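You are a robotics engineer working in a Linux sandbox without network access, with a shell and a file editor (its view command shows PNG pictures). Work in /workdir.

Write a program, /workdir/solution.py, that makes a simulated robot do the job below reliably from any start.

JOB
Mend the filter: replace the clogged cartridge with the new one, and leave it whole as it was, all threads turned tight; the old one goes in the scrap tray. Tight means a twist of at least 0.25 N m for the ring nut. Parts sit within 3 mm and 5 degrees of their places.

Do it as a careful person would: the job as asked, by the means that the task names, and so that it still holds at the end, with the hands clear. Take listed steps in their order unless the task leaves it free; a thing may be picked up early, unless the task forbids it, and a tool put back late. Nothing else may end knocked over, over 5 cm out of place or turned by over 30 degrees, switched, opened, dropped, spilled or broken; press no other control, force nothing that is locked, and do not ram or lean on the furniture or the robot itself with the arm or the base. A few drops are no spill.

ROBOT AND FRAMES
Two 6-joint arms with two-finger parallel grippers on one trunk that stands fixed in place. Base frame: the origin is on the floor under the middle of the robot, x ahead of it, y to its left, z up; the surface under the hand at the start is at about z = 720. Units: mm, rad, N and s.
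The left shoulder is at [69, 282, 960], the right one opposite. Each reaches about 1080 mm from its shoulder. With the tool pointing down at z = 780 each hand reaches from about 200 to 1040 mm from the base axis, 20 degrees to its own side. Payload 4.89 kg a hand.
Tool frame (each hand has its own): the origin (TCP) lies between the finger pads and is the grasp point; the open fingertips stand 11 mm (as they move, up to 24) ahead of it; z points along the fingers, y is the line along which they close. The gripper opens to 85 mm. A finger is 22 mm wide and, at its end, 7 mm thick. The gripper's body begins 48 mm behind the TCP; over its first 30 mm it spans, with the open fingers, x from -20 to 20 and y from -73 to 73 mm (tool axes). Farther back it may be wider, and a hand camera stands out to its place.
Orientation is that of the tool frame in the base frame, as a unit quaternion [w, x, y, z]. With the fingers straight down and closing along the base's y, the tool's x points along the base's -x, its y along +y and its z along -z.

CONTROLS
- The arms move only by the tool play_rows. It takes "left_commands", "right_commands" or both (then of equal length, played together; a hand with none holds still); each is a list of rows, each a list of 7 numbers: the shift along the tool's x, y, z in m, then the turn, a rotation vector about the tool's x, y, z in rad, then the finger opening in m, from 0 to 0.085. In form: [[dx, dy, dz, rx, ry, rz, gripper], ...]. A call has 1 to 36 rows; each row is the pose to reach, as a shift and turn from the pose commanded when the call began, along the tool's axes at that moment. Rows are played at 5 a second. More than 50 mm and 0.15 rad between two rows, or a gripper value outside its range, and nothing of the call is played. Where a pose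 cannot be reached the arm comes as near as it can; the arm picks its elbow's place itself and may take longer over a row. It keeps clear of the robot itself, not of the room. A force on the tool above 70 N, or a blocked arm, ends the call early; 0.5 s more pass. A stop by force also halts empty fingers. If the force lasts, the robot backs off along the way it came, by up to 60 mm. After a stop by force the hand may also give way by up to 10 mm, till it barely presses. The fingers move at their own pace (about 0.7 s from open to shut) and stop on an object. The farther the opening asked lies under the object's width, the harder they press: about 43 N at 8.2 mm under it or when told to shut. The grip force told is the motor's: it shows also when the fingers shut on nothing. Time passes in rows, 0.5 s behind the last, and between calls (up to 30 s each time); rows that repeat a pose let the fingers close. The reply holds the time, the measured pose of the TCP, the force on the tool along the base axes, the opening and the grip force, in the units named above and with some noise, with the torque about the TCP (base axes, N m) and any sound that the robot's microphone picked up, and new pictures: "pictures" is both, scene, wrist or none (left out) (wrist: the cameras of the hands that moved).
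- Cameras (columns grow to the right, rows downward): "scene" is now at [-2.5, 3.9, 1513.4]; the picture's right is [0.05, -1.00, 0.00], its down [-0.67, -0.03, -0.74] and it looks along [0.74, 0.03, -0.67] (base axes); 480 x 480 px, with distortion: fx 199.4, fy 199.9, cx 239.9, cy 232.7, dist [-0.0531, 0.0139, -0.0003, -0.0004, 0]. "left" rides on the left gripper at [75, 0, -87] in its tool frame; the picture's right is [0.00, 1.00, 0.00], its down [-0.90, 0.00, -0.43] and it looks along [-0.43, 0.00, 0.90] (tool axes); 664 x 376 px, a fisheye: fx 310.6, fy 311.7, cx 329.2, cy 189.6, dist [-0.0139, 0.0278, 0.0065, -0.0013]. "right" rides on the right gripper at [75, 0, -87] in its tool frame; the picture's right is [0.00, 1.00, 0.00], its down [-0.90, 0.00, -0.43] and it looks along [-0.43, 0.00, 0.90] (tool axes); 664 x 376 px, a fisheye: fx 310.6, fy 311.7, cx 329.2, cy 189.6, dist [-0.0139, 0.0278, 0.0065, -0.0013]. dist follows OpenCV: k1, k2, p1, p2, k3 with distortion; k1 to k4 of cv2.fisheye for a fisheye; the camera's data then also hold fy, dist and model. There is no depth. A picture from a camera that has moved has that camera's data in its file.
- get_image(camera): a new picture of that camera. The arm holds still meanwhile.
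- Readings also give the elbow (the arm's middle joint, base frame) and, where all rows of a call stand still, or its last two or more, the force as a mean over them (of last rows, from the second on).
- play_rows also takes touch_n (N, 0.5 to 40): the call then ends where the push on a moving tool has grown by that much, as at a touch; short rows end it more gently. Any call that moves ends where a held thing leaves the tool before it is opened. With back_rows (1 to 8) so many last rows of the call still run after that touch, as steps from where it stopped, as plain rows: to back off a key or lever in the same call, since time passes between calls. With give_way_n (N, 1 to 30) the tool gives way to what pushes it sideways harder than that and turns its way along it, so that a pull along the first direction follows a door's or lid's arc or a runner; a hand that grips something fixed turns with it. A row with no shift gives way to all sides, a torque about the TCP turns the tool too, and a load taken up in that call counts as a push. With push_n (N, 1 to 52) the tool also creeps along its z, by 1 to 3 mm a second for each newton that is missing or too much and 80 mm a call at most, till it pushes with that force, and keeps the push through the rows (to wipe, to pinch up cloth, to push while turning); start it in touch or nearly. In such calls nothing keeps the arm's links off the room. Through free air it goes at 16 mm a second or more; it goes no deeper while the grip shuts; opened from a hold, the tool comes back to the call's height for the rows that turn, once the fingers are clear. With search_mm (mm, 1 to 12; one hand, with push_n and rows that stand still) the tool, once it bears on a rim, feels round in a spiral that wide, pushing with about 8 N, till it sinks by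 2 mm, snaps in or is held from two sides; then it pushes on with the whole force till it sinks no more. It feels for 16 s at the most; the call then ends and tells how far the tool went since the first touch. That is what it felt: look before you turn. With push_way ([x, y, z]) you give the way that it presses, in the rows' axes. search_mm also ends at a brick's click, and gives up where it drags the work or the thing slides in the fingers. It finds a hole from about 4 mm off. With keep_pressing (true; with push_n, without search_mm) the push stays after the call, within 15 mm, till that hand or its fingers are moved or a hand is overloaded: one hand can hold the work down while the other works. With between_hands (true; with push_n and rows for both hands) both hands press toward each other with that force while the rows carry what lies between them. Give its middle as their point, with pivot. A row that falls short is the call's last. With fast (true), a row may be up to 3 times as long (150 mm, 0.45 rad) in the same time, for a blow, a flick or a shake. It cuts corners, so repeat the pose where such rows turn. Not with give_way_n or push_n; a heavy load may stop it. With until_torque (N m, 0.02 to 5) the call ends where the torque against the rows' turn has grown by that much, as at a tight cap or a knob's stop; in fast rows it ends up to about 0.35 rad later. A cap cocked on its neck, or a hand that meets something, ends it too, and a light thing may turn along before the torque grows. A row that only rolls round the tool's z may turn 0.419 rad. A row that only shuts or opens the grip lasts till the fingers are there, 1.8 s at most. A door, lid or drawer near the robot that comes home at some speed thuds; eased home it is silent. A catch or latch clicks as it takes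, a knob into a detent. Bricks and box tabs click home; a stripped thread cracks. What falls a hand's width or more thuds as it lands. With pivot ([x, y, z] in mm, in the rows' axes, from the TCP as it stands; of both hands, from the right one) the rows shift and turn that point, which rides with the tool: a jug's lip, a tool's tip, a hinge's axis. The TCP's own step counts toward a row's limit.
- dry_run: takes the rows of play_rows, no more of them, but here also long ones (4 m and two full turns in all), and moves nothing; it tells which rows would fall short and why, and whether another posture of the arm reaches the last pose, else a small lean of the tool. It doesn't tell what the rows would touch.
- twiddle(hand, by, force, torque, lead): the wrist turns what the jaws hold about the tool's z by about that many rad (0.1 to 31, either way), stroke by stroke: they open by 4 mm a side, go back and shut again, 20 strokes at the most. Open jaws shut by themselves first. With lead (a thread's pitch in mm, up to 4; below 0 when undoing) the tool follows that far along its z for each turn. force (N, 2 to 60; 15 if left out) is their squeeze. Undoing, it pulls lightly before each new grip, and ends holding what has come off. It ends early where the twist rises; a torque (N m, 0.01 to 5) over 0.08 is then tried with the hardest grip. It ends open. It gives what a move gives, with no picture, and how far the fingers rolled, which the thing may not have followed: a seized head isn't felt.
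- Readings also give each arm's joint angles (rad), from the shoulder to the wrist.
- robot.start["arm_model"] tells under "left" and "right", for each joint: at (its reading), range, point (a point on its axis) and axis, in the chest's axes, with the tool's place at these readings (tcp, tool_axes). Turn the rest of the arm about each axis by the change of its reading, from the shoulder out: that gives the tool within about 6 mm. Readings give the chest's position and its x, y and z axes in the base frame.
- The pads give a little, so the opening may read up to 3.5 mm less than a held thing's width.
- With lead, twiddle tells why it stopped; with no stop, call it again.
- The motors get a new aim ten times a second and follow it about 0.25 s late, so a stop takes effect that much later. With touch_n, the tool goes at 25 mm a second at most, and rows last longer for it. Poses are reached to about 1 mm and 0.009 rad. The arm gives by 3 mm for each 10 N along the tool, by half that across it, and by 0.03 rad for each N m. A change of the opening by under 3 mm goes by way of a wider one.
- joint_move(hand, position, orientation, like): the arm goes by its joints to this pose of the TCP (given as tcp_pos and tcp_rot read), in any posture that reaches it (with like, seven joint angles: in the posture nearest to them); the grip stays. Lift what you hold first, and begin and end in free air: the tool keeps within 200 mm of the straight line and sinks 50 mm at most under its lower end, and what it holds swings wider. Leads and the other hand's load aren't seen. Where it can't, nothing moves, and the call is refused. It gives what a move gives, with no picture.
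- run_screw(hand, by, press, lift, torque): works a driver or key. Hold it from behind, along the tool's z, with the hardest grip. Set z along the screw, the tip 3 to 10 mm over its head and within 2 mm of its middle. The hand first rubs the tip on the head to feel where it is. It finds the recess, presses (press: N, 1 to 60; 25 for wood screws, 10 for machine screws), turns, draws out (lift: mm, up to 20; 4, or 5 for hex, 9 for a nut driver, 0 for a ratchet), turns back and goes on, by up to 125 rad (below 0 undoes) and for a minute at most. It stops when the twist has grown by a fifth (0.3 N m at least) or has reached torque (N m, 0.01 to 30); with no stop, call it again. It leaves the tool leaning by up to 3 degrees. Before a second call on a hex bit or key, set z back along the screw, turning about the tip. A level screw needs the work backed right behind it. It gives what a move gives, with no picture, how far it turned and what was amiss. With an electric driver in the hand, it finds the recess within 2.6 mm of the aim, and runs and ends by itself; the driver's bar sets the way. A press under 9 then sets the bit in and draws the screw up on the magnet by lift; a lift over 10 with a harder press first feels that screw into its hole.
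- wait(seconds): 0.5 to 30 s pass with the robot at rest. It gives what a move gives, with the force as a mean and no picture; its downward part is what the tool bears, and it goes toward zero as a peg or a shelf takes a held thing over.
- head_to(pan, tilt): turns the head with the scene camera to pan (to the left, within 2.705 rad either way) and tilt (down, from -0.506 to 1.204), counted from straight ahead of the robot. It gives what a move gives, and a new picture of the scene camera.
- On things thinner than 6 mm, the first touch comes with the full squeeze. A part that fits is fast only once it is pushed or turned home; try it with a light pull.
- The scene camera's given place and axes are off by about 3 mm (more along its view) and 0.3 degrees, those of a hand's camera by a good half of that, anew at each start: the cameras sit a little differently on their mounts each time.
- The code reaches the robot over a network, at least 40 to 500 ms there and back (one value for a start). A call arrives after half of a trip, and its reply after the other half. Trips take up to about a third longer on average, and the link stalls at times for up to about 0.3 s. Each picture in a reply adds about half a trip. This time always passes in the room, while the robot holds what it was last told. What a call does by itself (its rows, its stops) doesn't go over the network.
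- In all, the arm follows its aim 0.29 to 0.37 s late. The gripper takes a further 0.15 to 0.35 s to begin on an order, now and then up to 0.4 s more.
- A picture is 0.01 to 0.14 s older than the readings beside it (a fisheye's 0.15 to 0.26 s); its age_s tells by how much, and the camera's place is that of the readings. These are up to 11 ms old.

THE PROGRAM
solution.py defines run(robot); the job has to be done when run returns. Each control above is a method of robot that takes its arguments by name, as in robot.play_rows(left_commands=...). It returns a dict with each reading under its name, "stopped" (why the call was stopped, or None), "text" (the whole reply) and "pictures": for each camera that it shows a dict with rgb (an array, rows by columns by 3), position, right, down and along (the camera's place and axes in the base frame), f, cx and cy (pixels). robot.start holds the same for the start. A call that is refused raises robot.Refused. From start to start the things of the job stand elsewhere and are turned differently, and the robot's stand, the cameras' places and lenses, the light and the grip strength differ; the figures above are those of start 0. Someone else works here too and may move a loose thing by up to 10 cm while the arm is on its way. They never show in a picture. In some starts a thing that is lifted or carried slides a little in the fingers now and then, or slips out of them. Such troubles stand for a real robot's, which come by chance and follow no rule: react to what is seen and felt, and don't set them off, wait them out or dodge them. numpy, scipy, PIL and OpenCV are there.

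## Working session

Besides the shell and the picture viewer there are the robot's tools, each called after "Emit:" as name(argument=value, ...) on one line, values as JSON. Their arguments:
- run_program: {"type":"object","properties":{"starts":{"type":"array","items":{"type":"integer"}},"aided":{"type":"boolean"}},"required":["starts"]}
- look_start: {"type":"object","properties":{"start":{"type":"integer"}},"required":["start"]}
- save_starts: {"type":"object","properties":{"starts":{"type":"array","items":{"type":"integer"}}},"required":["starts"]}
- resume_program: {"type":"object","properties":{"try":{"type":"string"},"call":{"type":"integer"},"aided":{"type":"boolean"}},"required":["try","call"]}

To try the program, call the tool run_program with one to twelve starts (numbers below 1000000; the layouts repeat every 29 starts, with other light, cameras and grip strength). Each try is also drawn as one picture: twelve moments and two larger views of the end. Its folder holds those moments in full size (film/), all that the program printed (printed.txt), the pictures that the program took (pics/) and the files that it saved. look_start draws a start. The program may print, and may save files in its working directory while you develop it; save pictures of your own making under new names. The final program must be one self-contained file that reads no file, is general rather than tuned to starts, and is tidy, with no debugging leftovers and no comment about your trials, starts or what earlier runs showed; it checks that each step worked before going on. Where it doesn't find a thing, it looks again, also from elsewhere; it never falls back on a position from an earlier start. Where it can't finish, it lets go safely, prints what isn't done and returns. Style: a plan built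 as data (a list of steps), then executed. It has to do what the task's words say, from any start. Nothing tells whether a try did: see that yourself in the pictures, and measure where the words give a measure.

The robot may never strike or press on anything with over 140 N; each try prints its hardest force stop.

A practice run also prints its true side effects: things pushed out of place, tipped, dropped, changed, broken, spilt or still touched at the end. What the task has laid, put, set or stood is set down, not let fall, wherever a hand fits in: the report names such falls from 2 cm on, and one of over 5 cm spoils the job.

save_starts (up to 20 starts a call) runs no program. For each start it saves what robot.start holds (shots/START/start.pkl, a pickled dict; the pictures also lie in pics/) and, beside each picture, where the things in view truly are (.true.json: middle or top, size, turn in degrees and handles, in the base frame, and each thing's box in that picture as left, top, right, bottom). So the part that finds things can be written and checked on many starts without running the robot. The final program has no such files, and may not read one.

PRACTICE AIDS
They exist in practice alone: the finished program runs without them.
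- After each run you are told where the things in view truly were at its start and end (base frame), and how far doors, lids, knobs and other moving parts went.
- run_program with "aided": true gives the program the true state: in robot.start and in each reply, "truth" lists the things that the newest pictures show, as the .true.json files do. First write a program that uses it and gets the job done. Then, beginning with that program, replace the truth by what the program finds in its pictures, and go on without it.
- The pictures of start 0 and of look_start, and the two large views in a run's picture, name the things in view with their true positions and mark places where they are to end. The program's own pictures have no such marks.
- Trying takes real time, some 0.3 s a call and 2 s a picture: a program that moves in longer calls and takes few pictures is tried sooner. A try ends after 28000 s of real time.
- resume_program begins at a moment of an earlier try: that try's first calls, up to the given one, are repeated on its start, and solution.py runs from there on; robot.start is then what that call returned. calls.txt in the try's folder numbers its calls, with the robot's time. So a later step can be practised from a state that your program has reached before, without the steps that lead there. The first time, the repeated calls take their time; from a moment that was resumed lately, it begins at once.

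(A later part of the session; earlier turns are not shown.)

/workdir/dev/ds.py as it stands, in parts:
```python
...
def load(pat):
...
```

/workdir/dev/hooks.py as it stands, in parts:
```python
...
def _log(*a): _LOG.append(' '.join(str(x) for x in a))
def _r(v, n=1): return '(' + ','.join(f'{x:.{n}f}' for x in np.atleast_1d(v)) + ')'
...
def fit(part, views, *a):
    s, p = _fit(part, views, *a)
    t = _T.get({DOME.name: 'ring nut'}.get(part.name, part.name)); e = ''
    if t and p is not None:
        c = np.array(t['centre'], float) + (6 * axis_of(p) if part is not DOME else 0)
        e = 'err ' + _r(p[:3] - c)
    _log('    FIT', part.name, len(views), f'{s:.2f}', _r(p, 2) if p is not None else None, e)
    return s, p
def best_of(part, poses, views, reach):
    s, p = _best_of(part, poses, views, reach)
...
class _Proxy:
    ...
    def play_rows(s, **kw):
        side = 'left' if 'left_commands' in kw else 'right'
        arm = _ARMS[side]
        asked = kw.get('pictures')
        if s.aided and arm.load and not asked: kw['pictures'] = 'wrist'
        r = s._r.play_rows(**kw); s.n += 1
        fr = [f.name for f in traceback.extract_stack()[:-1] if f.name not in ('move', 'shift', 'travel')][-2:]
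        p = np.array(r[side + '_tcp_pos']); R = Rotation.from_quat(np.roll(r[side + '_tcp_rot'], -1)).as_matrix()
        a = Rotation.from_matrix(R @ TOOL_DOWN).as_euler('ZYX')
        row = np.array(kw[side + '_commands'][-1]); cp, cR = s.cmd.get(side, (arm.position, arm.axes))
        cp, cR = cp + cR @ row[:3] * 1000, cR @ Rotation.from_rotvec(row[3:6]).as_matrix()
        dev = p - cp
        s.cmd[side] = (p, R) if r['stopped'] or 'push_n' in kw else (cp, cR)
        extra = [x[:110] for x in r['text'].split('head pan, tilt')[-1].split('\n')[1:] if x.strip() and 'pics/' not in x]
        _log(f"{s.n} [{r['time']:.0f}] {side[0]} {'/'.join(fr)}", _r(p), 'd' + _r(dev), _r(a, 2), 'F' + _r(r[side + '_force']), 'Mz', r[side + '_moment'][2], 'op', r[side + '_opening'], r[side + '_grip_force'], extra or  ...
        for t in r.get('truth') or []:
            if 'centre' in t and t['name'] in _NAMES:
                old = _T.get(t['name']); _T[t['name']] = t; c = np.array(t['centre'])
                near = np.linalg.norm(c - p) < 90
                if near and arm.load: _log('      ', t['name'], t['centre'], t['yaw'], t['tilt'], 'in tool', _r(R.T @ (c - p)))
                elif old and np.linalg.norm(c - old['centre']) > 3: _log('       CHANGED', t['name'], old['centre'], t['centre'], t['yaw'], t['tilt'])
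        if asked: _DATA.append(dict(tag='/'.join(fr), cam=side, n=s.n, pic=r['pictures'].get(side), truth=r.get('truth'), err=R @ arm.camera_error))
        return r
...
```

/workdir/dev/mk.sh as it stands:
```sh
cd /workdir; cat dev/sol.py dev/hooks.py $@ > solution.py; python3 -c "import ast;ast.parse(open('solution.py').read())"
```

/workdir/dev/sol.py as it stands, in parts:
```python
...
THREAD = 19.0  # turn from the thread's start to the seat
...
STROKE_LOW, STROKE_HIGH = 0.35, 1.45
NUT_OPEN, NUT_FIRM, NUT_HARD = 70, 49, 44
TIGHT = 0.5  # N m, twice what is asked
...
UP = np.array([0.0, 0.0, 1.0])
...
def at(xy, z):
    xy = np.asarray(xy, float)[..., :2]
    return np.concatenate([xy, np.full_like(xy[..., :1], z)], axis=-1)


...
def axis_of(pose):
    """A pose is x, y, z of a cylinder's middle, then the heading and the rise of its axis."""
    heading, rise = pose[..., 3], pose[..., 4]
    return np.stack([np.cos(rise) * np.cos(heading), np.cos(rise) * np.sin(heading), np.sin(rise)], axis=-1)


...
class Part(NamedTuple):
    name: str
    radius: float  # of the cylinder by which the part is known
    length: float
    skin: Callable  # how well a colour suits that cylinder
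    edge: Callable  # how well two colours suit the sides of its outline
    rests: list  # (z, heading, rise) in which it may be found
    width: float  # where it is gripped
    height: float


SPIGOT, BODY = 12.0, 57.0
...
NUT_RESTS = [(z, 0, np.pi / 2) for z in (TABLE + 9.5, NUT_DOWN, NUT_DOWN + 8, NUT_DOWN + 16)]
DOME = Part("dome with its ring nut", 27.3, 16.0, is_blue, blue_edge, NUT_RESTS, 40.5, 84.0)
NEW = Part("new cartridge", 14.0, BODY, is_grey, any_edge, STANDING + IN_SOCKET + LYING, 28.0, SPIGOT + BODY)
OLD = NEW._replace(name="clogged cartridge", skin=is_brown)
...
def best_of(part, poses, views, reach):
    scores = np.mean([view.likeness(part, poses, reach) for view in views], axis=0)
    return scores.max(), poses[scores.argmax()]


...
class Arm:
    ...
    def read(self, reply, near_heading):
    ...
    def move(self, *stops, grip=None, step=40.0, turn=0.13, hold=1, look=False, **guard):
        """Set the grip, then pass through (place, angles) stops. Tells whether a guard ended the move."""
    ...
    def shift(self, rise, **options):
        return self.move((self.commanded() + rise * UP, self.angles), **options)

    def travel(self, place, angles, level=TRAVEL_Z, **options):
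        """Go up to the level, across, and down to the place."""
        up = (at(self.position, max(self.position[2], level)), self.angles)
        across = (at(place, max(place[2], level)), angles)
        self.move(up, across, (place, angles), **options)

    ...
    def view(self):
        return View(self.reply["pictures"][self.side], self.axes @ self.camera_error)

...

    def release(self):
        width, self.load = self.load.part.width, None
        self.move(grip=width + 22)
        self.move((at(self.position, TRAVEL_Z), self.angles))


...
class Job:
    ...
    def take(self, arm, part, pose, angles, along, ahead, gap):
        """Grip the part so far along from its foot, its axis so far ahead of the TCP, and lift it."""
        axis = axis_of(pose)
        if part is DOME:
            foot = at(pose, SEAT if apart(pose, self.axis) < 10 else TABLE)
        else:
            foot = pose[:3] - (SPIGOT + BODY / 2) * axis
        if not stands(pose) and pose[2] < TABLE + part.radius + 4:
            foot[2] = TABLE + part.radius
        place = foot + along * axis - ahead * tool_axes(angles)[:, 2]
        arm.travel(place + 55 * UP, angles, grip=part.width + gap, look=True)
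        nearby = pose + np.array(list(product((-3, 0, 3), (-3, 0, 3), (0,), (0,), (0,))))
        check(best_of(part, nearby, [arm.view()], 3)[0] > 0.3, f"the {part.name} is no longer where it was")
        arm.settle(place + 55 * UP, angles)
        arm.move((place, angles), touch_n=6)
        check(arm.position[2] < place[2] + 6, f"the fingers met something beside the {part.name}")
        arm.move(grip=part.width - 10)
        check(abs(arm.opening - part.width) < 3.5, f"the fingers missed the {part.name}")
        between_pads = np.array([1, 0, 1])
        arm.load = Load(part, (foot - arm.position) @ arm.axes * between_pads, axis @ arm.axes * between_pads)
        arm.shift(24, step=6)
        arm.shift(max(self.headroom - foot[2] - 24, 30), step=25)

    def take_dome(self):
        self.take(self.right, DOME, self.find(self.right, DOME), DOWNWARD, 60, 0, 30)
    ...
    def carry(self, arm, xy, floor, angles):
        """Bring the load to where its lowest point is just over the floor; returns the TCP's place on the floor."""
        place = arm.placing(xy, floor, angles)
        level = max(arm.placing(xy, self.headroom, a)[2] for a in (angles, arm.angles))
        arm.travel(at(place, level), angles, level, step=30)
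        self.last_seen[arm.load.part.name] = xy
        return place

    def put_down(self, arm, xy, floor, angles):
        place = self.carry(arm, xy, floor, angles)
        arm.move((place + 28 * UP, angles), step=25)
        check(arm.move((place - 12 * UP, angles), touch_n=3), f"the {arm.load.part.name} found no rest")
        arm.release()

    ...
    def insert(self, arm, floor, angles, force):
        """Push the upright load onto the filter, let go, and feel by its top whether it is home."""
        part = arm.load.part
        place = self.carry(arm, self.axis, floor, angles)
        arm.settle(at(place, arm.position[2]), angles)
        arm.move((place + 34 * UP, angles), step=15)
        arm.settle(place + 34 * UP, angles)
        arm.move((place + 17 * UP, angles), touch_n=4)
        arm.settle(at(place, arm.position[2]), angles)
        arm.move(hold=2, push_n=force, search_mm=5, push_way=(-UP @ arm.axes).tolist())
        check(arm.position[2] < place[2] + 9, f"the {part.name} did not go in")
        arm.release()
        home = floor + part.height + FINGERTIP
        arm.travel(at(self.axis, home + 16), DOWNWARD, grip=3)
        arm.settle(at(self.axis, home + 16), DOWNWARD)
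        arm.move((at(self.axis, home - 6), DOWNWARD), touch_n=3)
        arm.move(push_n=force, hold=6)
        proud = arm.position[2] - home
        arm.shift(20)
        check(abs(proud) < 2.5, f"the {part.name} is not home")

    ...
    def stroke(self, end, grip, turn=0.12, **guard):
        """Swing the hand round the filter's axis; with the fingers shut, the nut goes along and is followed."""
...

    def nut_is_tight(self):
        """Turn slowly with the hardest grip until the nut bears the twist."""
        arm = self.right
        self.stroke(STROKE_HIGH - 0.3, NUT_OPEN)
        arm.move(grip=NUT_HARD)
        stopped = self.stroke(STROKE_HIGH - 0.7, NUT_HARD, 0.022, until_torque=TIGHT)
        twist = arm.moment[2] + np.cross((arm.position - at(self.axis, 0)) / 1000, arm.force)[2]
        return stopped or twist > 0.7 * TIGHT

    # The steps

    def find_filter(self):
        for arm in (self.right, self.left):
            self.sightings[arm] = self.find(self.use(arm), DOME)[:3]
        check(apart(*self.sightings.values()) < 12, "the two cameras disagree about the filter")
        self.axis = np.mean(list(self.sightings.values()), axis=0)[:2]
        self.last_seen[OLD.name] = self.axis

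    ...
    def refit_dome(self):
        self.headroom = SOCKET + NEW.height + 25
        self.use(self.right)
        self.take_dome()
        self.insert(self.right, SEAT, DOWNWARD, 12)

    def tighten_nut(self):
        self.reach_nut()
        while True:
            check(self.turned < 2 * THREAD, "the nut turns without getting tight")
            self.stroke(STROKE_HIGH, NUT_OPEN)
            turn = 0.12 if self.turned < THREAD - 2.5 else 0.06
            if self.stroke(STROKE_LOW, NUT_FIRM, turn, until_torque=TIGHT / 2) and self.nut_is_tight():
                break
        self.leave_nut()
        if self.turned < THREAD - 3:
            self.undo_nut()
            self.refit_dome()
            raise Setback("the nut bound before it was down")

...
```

```bash
cd /workdir; cp dev/sol.py dev/sol_v1.py; python3 - <<'E'
s=open('dev/sol.py').read()
def rep(a,b,n=1):
    global s
    assert s.count(a)==n,(a,s.count(a))
    s=s.replace(a,b)
rep("""    width: float  # where it is gripped
    height: float
""","""    width: float  # where it is gripped
    height: float
    middle: float  # of the cylinder, above the foot of the part as it is carried
""")
rep("NUT_RESTS, 40.5, 84.0)","NUT_RESTS, 40.5, 84.0, 1.5)")
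rep("28.0, SPIGOT + BODY)","28.0, SPIGOT + BODY, SPIGOT + BODY / 2)")
rep("foot = pose[:3] - (SPIGOT + BODY / 2) * axis","foot = pose[:3] - part.middle * axis")
rep("""    def release(self):""","""    def slide(self):
        \"\"\"How far the latest picture shows the load to have sunk in the fingers.\"\"\"
        part, axis = self.load.part, self.axes @ self.load.axis
        middle = self.position + self.axes @ self.load.foot + part.middle * axis
        ahead = np.cross(self.axes[:, 1], UP)
        poses = [
            [*middle + forward * ahead - down * UP, np.arctan2(axis[1], axis[0]), np.arcsin(np.clip(axis[2], -1, 1))]
            for forward, down in product(np.arange(-4, 4.1, 0.5), np.arange(-6, 40))
        ]
        score, pose = best_of(part, np.array(poses), [self.view()], 1.2)
        return middle[2] - pose[2]

    def release(self):""")
rep("""        arm.shift(24, step=6)
        arm.shift(max(self.headroom - foot[2] - 24, 30), step=25)
""","""        arm.shift(24, step=6)
        arm.shift(max(self.headroom - foot[2] - 24, 30), step=25, look=True)
        arm.slide()
""")
rep("""        arm.travel(at(place, level), angles, level, step=30)
""","""        arm.travel(at(place, level), angles, level, step=30, look=True)
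        arm.slide()
""")
rep("place - 12 * UP, angles), touch_n=3","place - 40 * UP, angles), touch_n=3")
rep("""        arm.shift(20)
""","""        arm.shift(30, touch_n=20)
""")
rep("SOCKET + NEW.height + 25","SOCKET + NEW.height + 40")
a=s.index("    def nut_is_tight"); b=s.index("    # The steps")
s=s[:a]+'''    def nut_is_tight(self):
        """Turn on in small steps with the hardest grip until the nut bears the twist or the pads slip."""
        arm, twists = self.right, [0.0] * 4
        self.stroke(STROKE_HIGH - 0.2, NUT_OPEN)
        arm.move(grip=NUT_HARD)
        borne = 0.0
        while borne < TIGHT and arm.angles[0] > STROKE_HIGH - 0.75:
            self.stroke(arm.angles[0] - 0.022, NUT_HARD)
            twists.append(arm.moment[2] + np.cross((arm.position - at(self.axis, 0)) / 1000, arm.force)[2])
            borne = max(borne, np.mean(twists[-4:]))
        return borne > 0.8 * TIGHT

'''+s[b:]
rep("""            if self.stroke(STROKE_LOW, NUT_FIRM, turn, until_torque=TIGHT / 2) and self.nut_is_tight():
""","""            resisted = self.stroke(STROKE_LOW, NUT_FIRM, turn, until_torque=TIGHT / 2)
            if (resisted or self.turned > THREAD + 1) and self.nut_is_tight():
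""")
open('dev/sol.py','w').write(s)

s=open('dev/hooks.py').read()
rep("""    return s, p
def attempt(""","""    if traceback.extract_stack()[-2].name == 'slide':
        t = _T.get({DOME.name: 'ring nut'}.get(part.name, part.name)); e = ''
        if t: e = 'err ' + _r(p[:3] - np.array(t['centre'], float) - (6 * axis_of(p) if part is not DOME else 0))
        _log('    SLIDE', part.name, f'{s:.2f}', _r(p[:3] - poses[8 * 46 + 6, :3]), e)
    return s, p
def attempt(""")
rep("""if s.aided and arm.load and not asked: kw""","""if s.aided and (arm.load or traceback.extract_stack()[-4].name == 'nut_is_tight') and not asked: kw""")
rep("if near and arm.load:","if near and (arm.load or (fr[0] == 'nut_is_tight' and t['name'] == 'ring nut')):")
rep("err=R @ arm.camera_error))","err=R @ arm.camera_error, load=arm.load and (arm.load.part.name, arm.load.foot, arm.load.axis), p=p, R=R))")
open('dev/hooks.py','w').write(s)
E
sh dev/mk.sh
```

```text
(no output)
```

Emit:
run_program(starts=[0,9,3,17,20,21,22,19], aided=true)

```text
start 0: the program ran to its end; ended at 576 s after 200 calls; force stops 0; side effects: none; picture: runs/017_start0/film.png
truly, at the start (base frame, mm): filter dome middle [632.0, 35.0, 812.0], turned -90.0 degrees; new cartridge middle [445.0, 261.0, 754.0], turned -76.0 degrees; ring nut middle [632.0, 35.0, 769.0], turned -90.0 degrees; scrap tray top [557.0, -245.0, 724.0], turned -90.0 degrees; scrap tray middle [557.0, -245.0, 735.0], turned -90.0 degrees; cartridge rack middle [527.0, 275.0, 732.0], turned -123.0 degrees; brass stem middle [532.0, -450.0, 759.0], turned -90.0 degrees; brass stem middle [482.0, -450.0, 759.0], turned -90.0 degrees; air coupling middle [582.0, -450.0, 757.0], turned -90.0 degrees; brass stem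 middle [432.0, -450.0, 759.0], turned -90.0 degrees; brass stem middle [532.0, -500.0, 759.0], turned -90.0 degrees; exhaust silencer middle [582.0, -500.0, 758.0], turned -90.0 degrees; brass stem middle [482.0, -500.0, 759.0], turned -90.0 degrees; stem rack middle [507.0, -475.0, 733.0], turned -90.0 degrees; yellow lead plug middle [494.0, 569.0, 727.0], turned -146.0 degrees; brass stem middle [432.0, -500.0, 759.0], turned -90.0 degrees
truly, at the end (base frame, mm): filter dome middle [632.0, 35.0, 812.0], turned -88.0 degrees; new cartridge middle [632.0, 35.0, 801.0], turned -75.0 degrees; ring nut middle [632.0, 35.0, 769.0], turned -51.0 degrees; clogged cartridge middle [563.0, -247.0, 738.0], turned -91.0 degrees; scrap tray top [557.0, -245.0, 724.0], turned -90.0 degrees; brass stem middle [432.0, -450.0, 759.0], turned -90.0 degrees; brass stem middle [482.0, -450.0, 759.0], turned -90.0 degrees; brass stem middle [432.0, -500.0, 759.0], turned -90.0 degrees; brass stem middle [482.0, -500.0, 759.0], turned -90.0 degrees; brass stem middle [532.0, -450.0, 759.0], turned -90.0 degrees; brass stem middle [532.0, -500.0, 759.0], turned -90.0 degrees; air coupling middle [582.0, -450.0, 757.0], turned -90.0 degrees; stem rack middle [507.0, -475.0, 733.0], turned -90.0 degrees; exhaust silencer middle [582.0, -500.0, 758.0], turned -90.0 degrees; black hose plug middle [444.0, 569.0, 727.0], turned -146.0 degrees; blue hose plug middle [394.0, 569.0, 727.0], turned -146.0 degrees
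The filter is mended.

start 9: the program ran to its end; ended at 607 s after 210 calls; force stops 0; side effects: none; picture: runs/017_start9/film.png
truly, at the start (base frame, mm): filter dome middle [632.0, 35.0, 812.0], turned -90.0 degrees; new cartridge middle [461.0, 273.0, 734.0], turned 149.0 degrees; ring nut middle [632.0, 35.0, 769.0], turned -90.0 degrees; scrap tray top [557.0, -245.0, 724.0], turned -90.0 degrees; scrap tray middle [557.0, -245.0, 735.0], turned -90.0 degrees; air coupling middle [582.0, -450.0, 757.0], turned -90.0 degrees; brass stem middle [532.0, -450.0, 759.0], turned -90.0 degrees; brass stem middle [482.0, -450.0, 759.0], turned -90.0 degrees; exhaust silencer middle [582.0, -500.0, 758.0], turned -90.0 degrees; brass stem middle [432.0, -450.0, 759.0], turned -90.0 degrees; cartridge rack middle [537.0, 315.0, 732.0], turned -121.0 degrees; brass stem middle [532.0, -500.0, 759.0], turned -90.0 degrees; brass stem middle [482.0, -500.0, 759.0], turned -90.0 degrees; stem rack middle [507.0, -475.0, 733.0], turned -90.0 degrees; brass stem middle [432.0, -500.0, 759.0], turned -90.0 degrees
truly, at the end (base frame, mm): filter dome middle [632.0, 35.0, 812.0], turned -90.0 degrees; new cartridge middle [632.0, 35.0, 801.0], turned -167.0 degrees; ring nut middle [632.0, 35.0, 769.0], turned -51.0 degrees; clogged cartridge middle [562.0, -243.0, 738.0], turned -91.0 degrees; scrap tray top [557.0, -245.0, 724.0], turned -90.0 degrees; brass stem middle [432.0, -450.0, 759.0], turned -90.0 degrees; brass stem middle [482.0, -450.0, 759.0], turned -90.0 degrees; brass stem middle [432.0, -500.0, 759.0], turned -90.0 degrees; brass stem middle [482.0, -500.0, 759.0], turned -90.0 degrees; brass stem middle [532.0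, -450.0, 759.0], turned -90.0 degrees; brass stem middle [532.0, -500.0, 759.0], turned -90.0 degrees; stem rack middle [507.0, -475.0, 733.0], turned -90.0 degrees; air coupling middle [582.0, -450.0, 757.0], turned -90.0 degrees; exhaust silencer middle [582.0, -500.0, 758.0], turned -90.0 degrees; black hose plug middle [444.0, 569.0, 727.0], turned -146.0 degrees; blue hose plug middle [394.0, 569.0, 727.0], turned -146.0 degrees
The filter is mended.

start 3: the program ran to its end; ended at 530 s after 193 calls; force stops 0; side effects: none; picture: runs/017_start3/film.png
truly, at the start (base frame, mm): filter dome middle [632.0, 85.0, 812.0], turned -90.0 degrees; new cartridge middle [692.0, 206.0, 754.0], turned -10.0 degrees; ring nut middle [632.0, 85.0, 769.0], turned -90.0 degrees; scrap tray top [557.0, -195.0, 724.0], turned -90.0 degrees; cartridge rack middle [567.0, 355.0, 732.0], turned -90.0 degrees; scrap tray middle [557.0, -195.0, 735.0], turned -90.0 degrees; filter leaflet middle [864.0, -2.0, 853.0], turned -90.0 degrees; air coupling middle [582.0, -400.0, 757.0], turned -90.0 degrees; brass stem middle [532.0, -400.0, 759.0], turned -90.0 degrees; exhaust silencer middle [582.0, -450.0, 758.0], turned -90.0 degrees; brass stem middle [482.0, -400.0, 759.0], turned -90.0 degrees; brass stem middle [532.0, -450.0, 759.0], turned -90.0 degrees; brass stem middle [432.0, -400.0, 759.0], turned -90.0 degrees; yellow lead plug middle [494.0, 619.0, 727.0], turned -146.0 degrees; stem rack middle [507.0, -425.0, 733.0], turned -90.0 degrees; brass stem middle [482.0, -450.0, 759.0], turned -90.0 degrees
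truly, at the end (base frame, mm): filter dome middle [632.0, 85.0, 812.0], turned -89.0 degrees; new cartridge middle [632.0, 85.0, 801.0], turned -12.0 degrees; ring nut middle [632.0, 85.0, 769.0], turned -53.0 degrees; clogged cartridge middle [566.0, -198.0, 738.0], turned -89.0 degrees; scrap tray top [557.0, -195.0, 724.0], turned -90.0 degrees; brass stem middle [432.0, -450.0, 759.0], turned -90.0 degrees; brass stem middle [432.0, -400.0, 759.0], turned -90.0 degrees; brass stem middle [482.0, -450.0, 759.0], turned -90.0 degrees; brass stem middle [482.0, -400.0, 759.0], turned -90.0 degrees; brass stem middle [532.0, -450.0, 759.0], turned -90.0 degrees; brass stem middle [532.0, -400.0, 759.0], turned -90.0 degrees; exhaust silencer middle [582.0, -450.0, 758.0], turned -90.0 degrees; stem rack middle [507.0, -425.0, 733.0], turned -90.0 degrees; air coupling middle [582.0, -400.0, 757.0], turned -90.0 degrees; cartridge rack middle [567.0, 355.0, 732.0], turned -90.0 degrees; black hose plug middle [444.0, 619.0, 727.0], turned -146.0 degrees
The filter is mended.

start 17: the program ran to its end; ended at 563 s after 202 calls; force stops 1, the hardest at 70 N; side effects: none; picture: runs/017_start17/film.png
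truly, at the start (base frame, mm): filter dome middle [632.0, 35.0, 812.0], turned -90.0 degrees; new cartridge middle [616.0, 103.0, 762.0], turned 4.0 degrees; ring nut middle [632.0, 35.0, 769.0], turned -90.0 degrees; scrap tray top [557.0, -245.0, 724.0], turned -90.0 degrees; cartridge rack middle [567.0, 305.0, 732.0], turned -90.0 degrees; scrap tray middle [557.0, -245.0, 735.0], turned -90.0 degrees; brass stem middle [532.0, -450.0, 759.0], turned -90.0 degrees; brass stem middle [482.0, -450.0, 759.0], turned -90.0 degrees; air coupling middle [582.0, -450.0, 757.0], turned -90.0 degrees; brass stem middle [432.0, -450.0, 759.0], turned -90.0 degrees; filter leaflet middle [827.0, 78.0, 853.0], turned -91.0 degrees; brass stem middle [532.0, -500.0, 759.0], turned -90.0 degrees; brass stem middle [482.0, -500.0, 759.0], turned -90.0 degrees; exhaust silencer middle [582.0, -500.0, 758.0], turned -90.0 degrees; stem rack middle [507.0, -475.0, 733.0], turned -90.0 degrees; brass stem middle [432.0, -500.0, 759.0], turned -90.0 degrees
truly, at the end (base frame, mm): filter dome middle [632.0, 35.0, 812.0], turned -80.0 degrees; new cartridge middle [632.0, 35.0, 801.0], turned 5.0 degrees; ring nut middle [632.0, 35.0, 769.0], turned -53.0 degrees; clogged cartridge middle [560.0, -246.0, 738.0], turned -90.0 degrees; scrap tray top [557.0, -245.0, 724.0], turned -90.0 degrees; brass stem middle [432.0, -450.0, 759.0], turned -90.0 degrees; brass stem middle [482.0, -450.0, 759.0], turned -90.0 degrees; brass stem middle [432.0, -500.0, 759.0], turned -90.0 degrees; brass stem middle [482.0, -500.0, 759.0], turned -90.0 degrees; brass stem middle [532.0, -450.0, 759.0], turned -90.0 degrees; brass stem middle [532.0, -500.0, 759.0], turned -90.0 degrees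; air coupling middle [582.0, -450.0, 757.0], turned -90.0 degrees; stem rack middle [507.0, -475.0, 733.0], turned -90.0 degrees; exhaust silencer middle [582.0, -500.0, 758.0], turned -90.0 degrees; black hose plug middle [444.0, 569.0, 727.0], turned -146.0 degrees; blue hose plug middle [394.0, 569.0, 727.0], turned -146.0 degrees
undo the ring nut: the right hand was stopped: stopped in row 2 (right hand): the force on the tool passed its limit at 70 N (the readings are from after the stop); the commanded pose is now the measured one
stand the dome and the nut aside: the dome with its ring nut slipped from the fingers
The filter is mended.

start 20: the program ran to its end; ended at 570 s after 178 calls; force stops 0; side effects: none; picture: runs/017_start20/film.png
truly, at the start (base frame, mm): filter dome middle [632.0, 35.0, 812.0], turned -90.0 degrees; new cartridge middle [635.0, 119.0, 754.0], turned 162.0 degrees; ring nut middle [632.0, 35.0, 769.0], turned -90.0 degrees; scrap tray top [557.0, -245.0, 724.0], turned -90.0 degrees; scrap tray middle [557.0, -245.0, 735.0], turned -90.0 degrees; air coupling middle [582.0, -450.0, 757.0], turned -90.0 degrees; brass stem middle [532.0, -450.0, 759.0], turned -90.0 degrees; cartridge rack middle [567.0, 305.0, 732.0], turned -90.0 degrees; brass stem middle [482.0, -450.0, 759.0], turned -90.0 degrees; exhaust silencer middle [582.0, -500.0, 758.0], turned -90.0 degrees; brass stem middle [432.0, -450.0, 759.0], turned -90.0 degrees; brass stem middle [532.0, -500.0, 759.0], turned -90.0 degrees; brass stem middle [482.0, -500.0, 759.0], turned -90.0 degrees; stem rack middle [507.0, -475.0, 733.0], turned -90.0 degrees; filter leaflet middle [843.0, 53.0, 853.0], turned -99.0 degrees
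truly, at the end (base frame, mm): filter dome middle [632.0, 35.0, 812.0], turned -90.0 degrees; new cartridge middle [632.0, 35.0, 801.0], turned 162.0 degrees; ring nut middle [632.0, 35.0, 769.0], turned -51.0 degrees; clogged cartridge middle [562.0, -248.0, 738.0], turned -90.0 degrees; scrap tray top [557.0, -245.0, 724.0], turned -90.0 degrees; brass stem middle [432.0, -450.0, 759.0], turned -90.0 degrees; brass stem middle [482.0, -450.0, 759.0], turned -90.0 degrees; brass stem middle [432.0, -500.0, 759.0], turned -90.0 degrees; brass stem middle [482.0, -500.0, 759.0], turned -90.0 degrees; brass stem middle [532.0, -450.0, 759.0], turned -90.0 degrees; brass stem middle [532.0, -500.0, 759.0], turned -90.0 degrees; air coupling middle [582.0, -450.0, 757.0], turned -90.0 degrees; stem rack middle [507.0, -475.0, 733.0], turned -90.0 degrees; exhaust silencer middle [582.0, -500.0, 758.0], turned -90.0 degrees; black hose plug middle [444.0, 569.0, 727.0], turned -146.0 degrees; blue hose plug middle [394.0, 569.0, 727.0], turned -146.0 degrees
The filter is mended.

start 21: the program ran to its end; ended at 677 s after 251 calls; force stops 0; side effects: none; picture: runs/017_start21/film.png
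truly, at the start (base frame, mm): filter dome middle [632.0, 35.0, 812.0], turned -90.0 degrees; new cartridge middle [692.0, 281.0, 734.0], turned 25.0 degrees; ring nut middle [632.0, 35.0, 769.0], turned -90.0 degrees; scrap tray top [557.0, -245.0, 724.0], turned -90.0 degrees; cartridge rack middle [612.0, 344.0, 732.0], turned -57.0 degrees; scrap tray middle [557.0, -245.0, 735.0], turned -90.0 degrees; yellow lead plug middle [494.0, 569.0, 727.0], turned -146.0 degrees; black hose plug middle [444.0, 569.0, 727.0], turned -146.0 degrees; blue hose plug middle [394.0, 569.0, 727.0], turned -146.0 degrees; filter leaflet middle [813.0, 84.0, 853.0], turned -91.0 degrees; brass stem middle [532.0, -450.0, 759.0], turned -90.0 degrees; brass stem middle [482.0, -450.0, 759.0], turned -90.0 degrees
truly, at the end (base frame, mm): filter dome middle [632.0, 35.0, 812.0], turned -89.0 degrees; new cartridge middle [632.0, 35.0, 801.0], turned 135.0 degrees; ring nut middle [632.0, 35.0, 769.0], turned -52.0 degrees; clogged cartridge middle [560.0, -236.0, 738.0], turned -90.0 degrees; scrap tray top [557.0, -245.0, 724.0], turned -90.0 degrees; brass stem middle [432.0, -450.0, 759.0], turned -90.0 degrees; brass stem middle [482.0, -450.0, 759.0], turned -90.0 degrees; brass stem middle [432.0, -500.0, 759.0], turned -90.0 degrees; brass stem middle [482.0, -500.0, 759.0], turned -90.0 degrees; brass stem middle [532.0, -450.0, 759.0], turned -90.0 degrees; brass stem middle [532.0, -500.0, 759.0], turned -90.0 degrees; air coupling middle [582.0, -450.0, 757.0], turned -90.0 degrees; stem rack middle [507.0, -475.0, 733.0], turned -90.0 degrees; exhaust silencer middle [582.0, -500.0, 758.0], turned -90.0 degrees; black hose plug middle [444.0, 569.0, 727.0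], turned -146.0 degrees; blue hose plug middle [394.0, 569.0, 727.0], turned -146.0 degrees
push the new cartridge home: the new cartridge slipped from the fingers
push the new cartridge home: the new cartridge slipped from the fingers
The filter is mended.

start 22: the program ran to its end; ended at 642 s after 228 calls; force stops 0; side effects: none; picture: runs/017_start22/film.png
truly, at the start (base frame, mm): filter dome middle [632.0, 85.0, 812.0], turned -90.0 degrees; new cartridge middle [669.0, 225.0, 734.0], turned -114.0 degrees; ring nut middle [632.0, 85.0, 769.0], turned -90.0 degrees; scrap tray top [557.0, -195.0, 724.0], turned -90.0 degrees; cartridge rack middle [567.0, 279.0, 732.0], turned -117.0 degrees; scrap tray middle [557.0, -195.0, 735.0], turned -90.0 degrees; filter leaflet middle [799.0, 121.0, 853.0], turned -94.0 degrees; brass stem middle [532.0, -400.0, 759.0], turned -90.0 degrees; air coupling middle [582.0, -400.0, 757.0], turned -90.0 degrees; brass stem middle [482.0, -400.0, 759.0], turned -90.0 degrees
truly, at the end (base frame, mm): filter dome middle [632.0, 85.0, 812.0], turned -90.0 degrees; new cartridge middle [632.0, 85.0, 801.0], turned -135.0 degrees; ring nut middle [632.0, 85.0, 769.0], turned -51.0 degrees; clogged cartridge middle [558.0, -196.0, 738.0], turned -90.0 degrees; scrap tray top [557.0, -195.0, 724.0], turned -90.0 degrees; brass stem middle [432.0, -450.0, 759.0], turned -90.0 degrees; brass stem middle [432.0, -400.0, 759.0], turned -90.0 degrees; brass stem middle [482.0, -450.0, 759.0], turned -90.0 degrees; brass stem middle [482.0, -400.0, 759.0], turned -90.0 degrees; brass stem middle [532.0, -450.0, 759.0], turned -90.0 degrees; brass stem middle [532.0, -400.0, 759.0], turned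 -90.0 degrees; exhaust silencer middle [582.0, -450.0, 758.0], turned -90.0 degrees; stem rack middle [507.0, -425.0, 733.0], turned -90.0 degrees; air coupling middle [582.0, -400.0, 757.0], turned -90.0 degrees; black hose plug middle [444.0, 619.0, 727.0], turned -146.0 degrees; blue hose plug middle [394.0, 619.0, 727.0], turned -146.0 degrees
push the new cartridge home: the fingers missed the new cartridge
The filter is mended.

start 19: the program ran to its end; ended at 571 s after 189 calls; force stops 0; side effects: none; picture: runs/017_start19/film.png
truly, at the start (base frame, mm): filter dome middle [632.0, -15.0, 812.0], turned -90.0 degrees; new cartridge middle [683.0, 94.0, 754.0], turned -98.0 degrees; ring nut middle [632.0, -15.0, 769.0], turned -90.0 degrees; scrap tray top [557.0, -295.0, 724.0], turned -90.0 degrees; scrap tray middle [557.0, -295.0, 735.0], turned -90.0 degrees; cartridge rack middle [567.0, 255.0, 732.0], turned -90.0 degrees; air coupling middle [582.0, -500.0, 757.0], turned -90.0 degrees; brass stem middle [532.0, -500.0, 759.0], turned -90.0 degrees; filter leaflet middle [829.0, 54.0, 853.0], turned -86.0 degrees; exhaust silencer middle [582.0, -550.0, 758.0], turned -90.0 degrees; brass stem middle [482.0, -500.0, 759.0], turned -90.0 degrees; brass stem middle [532.0, -550.0, 759.0], turned -90.0 degrees; brass stem middle [432.0, -500.0, 759.0], turned -90.0 degrees; stem rack middle [507.0, -525.0, 733.0], turned -90.0 degrees; brass stem middle [482.0, -550.0, 759.0], turned -90.0 degrees; brass stem middle [432.0, -550.0, 759.0], turned -90.0 degrees
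truly, at the end (base frame, mm): filter dome middle [632.0, -15.0, 812.0], turned -89.0 degrees; new cartridge middle [632.0, -15.0, 801.0], turned -99.0 degrees; ring nut middle [632.0, -15.0, 769.0], turned -49.0 degrees; clogged cartridge middle [564.0, -291.0, 738.0], turned -90.0 degrees; scrap tray top [557.0, -295.0, 724.0], turned -90.0 degrees; brass stem middle [432.0, -500.0, 759.0], turned -90.0 degrees; brass stem middle [482.0, -500.0, 759.0], turned -90.0 degrees; brass stem middle [432.0, -550.0, 759.0], turned -90.0 degrees; brass stem middle [532.0, -500.0, 759.0], turned -90.0 degrees; brass stem middle [482.0, -550.0, 759.0], turned -90.0 degrees; black hose plug middle [444.0, 519.0, 727.0], turned -146.0 degrees; blue hose plug middle [394.0, 519.0, 727.0], turned -146.0 degrees; brass stem middle [532.0, -550.0, 759.0], turned -90.0 degrees; yellow lead plug middle [494.0, 519.0, 727.0], turned -146.0 degrees; air coupling middle [582.0, -500.0, 757.0], turned -90.0 degrees; stem rack middle [507.0, -525.0, 733.0], turned -90.0 degrees
The filter is mended.
```

```bash
cd /workdir; for s in 0 9 3 17 20 21 22 19; do echo "== $s"; grep SLIDE runs/017_start$s/log.txt | sed 's/ with its ring nut//;s/ cartridge//;s/    SLIDE//' | tr '\n' ';'; echo; done
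```

```text
== 0
 dome 0.69 (0.5,-0.0,1.0) err (-0.1,1.1,3.3); dome 0.67 (0.5,-0.0,2.0) err (0.2,0.5,3.8); clogged 0.89 (2.0,-0.0,0.0) err (3.0,0.1,-3.0); clogged 0.94 (-1.0,0.0,-8.0) err (-3.8,0.4,-9.8); new 0.81 (2.5,0.0,-4.0) err (2.1,0.0,-5.8); new 0.81 (4.0,0.0,-4.0) err (3.2,0.0,-6.4); dome 0.64 (1.0,0.0,-3.0) err (0.7,-0.5,-0.9); dome 0.73 (1.0,0.0,-3.0) err (0.4,-0.9,-0.9);
== 9
 dome 0.78 (-1.5,0.0,0.0) err (-0.5,0.3,2.0); dome 0.79 (-1.0,0.0,-1.0) err (0.8,0.7,1.2); clogged 0.87 (4.0,-0.0,-6.0) err (5.2,0.1,-7.5); clogged 0.94 (-3.5,-0.0,-9.0) err (-5.3,0.5,-10.4); new 0.78 (1.2,2.1,-4.0) err (0.5,1.5,-3.3); new 0.57 (-4.0,-0.0,-8.0) err (-4.2,0.4,-8.4); new 0.83 (0.5,0.0,-13.0) err (-0.5,0.3,-13.0); new 0.00 (-4.0,0.0,6.0) err (-4.7,-0.1,4.2); dome 0.66 (0.5,0.0,-5.0) err (0.6,-0.1,-3.2); dome 0.78 (-1.0,0.0,1.0) err (-0.1,0.0,3.1);
== 3
 dome 0.70 (0.0,0.0,0.0) err (-0.3,0.1,2.4); dome 0.75 (0.5,0.0,-3.0) err (0.5,-0.2,-0.7); clogged 0.86 (1.5,0.0,0.0) err (2.1,-0.5,-2.7); clogged 0.93 (-0.5,0.0,0.0) err (-3.8,-0.2,-1.1); new 0.83 (0.5,0.0,-1.0) err (-0.1,-0.2,-2.5); new 0.80 (4.0,0.0,-4.0) err (3.6,-0.2,-6.1); dome 0.72 (1.0,0.0,-2.0) err (0.3,-0.5,0.3); dome 0.69 (0.5,-0.0,0.0) err (-0.4,-0.1,1.9);
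== 17
 dome 0.72 (2.0,0.0,-1.0) err (-0.4,-0.7,1.2); dome 0.74 (1.5,-0.0,0.0) err (-0.8,-0.9,2.0); clogged 0.87 (-0.5,0.0,-3.0) err (-0.8,0.1,-4.6); clogged 0.92 (-2.0,0.0,-1.0) err (-4.2,-0.3,-1.7); new 0.79 (4.0,0.0,-3.0) err (2.9,-0.3,-6.4); new 0.76 (-0.5,0.0,1.0) err (-1.5,0.0,-2.0); dome 0.70 (0.0,0.0,-3.0) err (1.0,-0.5,-1.2); dome 0.68 (-0.5,-0.0,-2.0) err (-0.4,-1.0,0.2);
== 20
 dome 0.79 (-0.5,0.0,-1.0) err (0.6,0.1,0.7); dome 0.76 (-0.5,0.0,-1.0) err (0.7,0.1,1.4); clogged 0.88 (1.5,0.0,0.0) err (3.0,0.2,-3.5); clogged 0.90 (-1.0,0.0,-7.0) err (-4.2,0.3,-8.5); new 0.85 (4.0,0.0,-2.0) err (4.1,0.1,-6.3); new 0.80 (4.0,-0.0,-2.0) err (3.4,0.2,-5.2); dome 0.78 (0.0,0.0,-2.0) err (0.3,0.3,0.2); dome 0.76 (-0.5,-0.0,-2.0) err (-0.2,-0.6,-0.3);
== 21
 dome 0.72 (0.5,-0.0,-1.0) err (-0.2,1.1,1.1); dome 0.76 (1.5,-0.0,-2.0) err (0.5,0.4,0.1); clogged 0.86 (2.0,0.0,-4.0) err (1.9,-0.1,-4.3); clogged 0.91 (-3.5,0.0,-9.0) err (-3.9,-0.5,-9.3); new 0.65 (1.0,-2.2,-3.0) err (-0.1,0.1,-2.5); new 0.66 (3.0,-0.0,-5.0) err (0.8,-0.6,-4.6); new 0.86 (0.5,-0.0,-12.0) err (-0.9,-0.1,-11.3); new 0.71 (4.0,0.0,-9.0) err (2.8,-0.5,-8.9); new 0.60 (4.0,0.0,-9.0) err (2.7,-0.1,-8.0); new 0.68 (3.5,-0.1,-8.0) err (2.0,-0.3,-7.6); new 0.68 (2.0,-0.0,-4.0) err (0.2,-0.6,-3.3); new 0.86 (0.5,-0.0,-12.0) err (-0.1,-0.0,-11.2); new 0.00 (-4.0,0.0,6.0) err (-4.4,-0.4,4.5); dome 0.81 (0.5,0.0,-3.0) err (0.3,0.7,-1.1); dome 0.76 (0.5,-0.0,-3.0) err (0.6,0.6,-1.2);
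== 22
 dome 0.82 (0.5,0.0,-2.0) err (0.4,0.4,0.1); dome 0.80 (0.5,0.0,-2.0) err (-0.2,0.1,-0.2); clogged 0.89 (4.0,0.0,-6.0) err (3.3,-0.2,-6.6); clogged 0.98 (-4.0,0.0,-11.0) err (-5.2,-0.1,-11.0); new 0.54 (1.8,-0.8,-8.0) err (0.4,-0.6,-7.6); new 0.59 (4.0,0.0,-9.0) err (3.1,-0.5,-9.2); new 0.78 (0.7,-0.7,-2.0) err (0.0,0.1,-2.4); new 0.62 (3.5,0.0,-8.0) err (1.9,0.1,-8.5); new 0.88 (-1.0,0.0,-2.0) err (-2.0,-0.3,-1.6); new 0.00 (-4.0,0.0,6.0) err (-4.9,0.2,5.1); dome 0.78 (1.0,0.0,-3.0) err (0.1,0.2,-1.0); dome 0.73 (1.0,0.0,-3.0) err (0.4,0.2,-0.7);
== 19
 dome 0.80 (0.0,0.0,0.0) err (0.3,0.5,1.8); dome 0.79 (-0.5,0.0,0.0) err (0.5,0.3,1.6); clogged 0.84 (0.0,0.0,-1.0) err (1.3,0.5,-3.5); clogged 0.89 (-1.5,-0.0,-7.0) err (-3.5,-0.0,-7.9); new 0.85 (1.5,0.0,-1.0) err (1.4,0.2,-4.9); new 0.82 (4.0,0.0,-2.0) err (3.9,0.2,-6.1); dome 0.81 (0.0,0.0,-1.0) err (0.1,1.0,1.3); dome 0.75 (0.5,0.0,-1.0) err (0.6,1.1,0.9);
```

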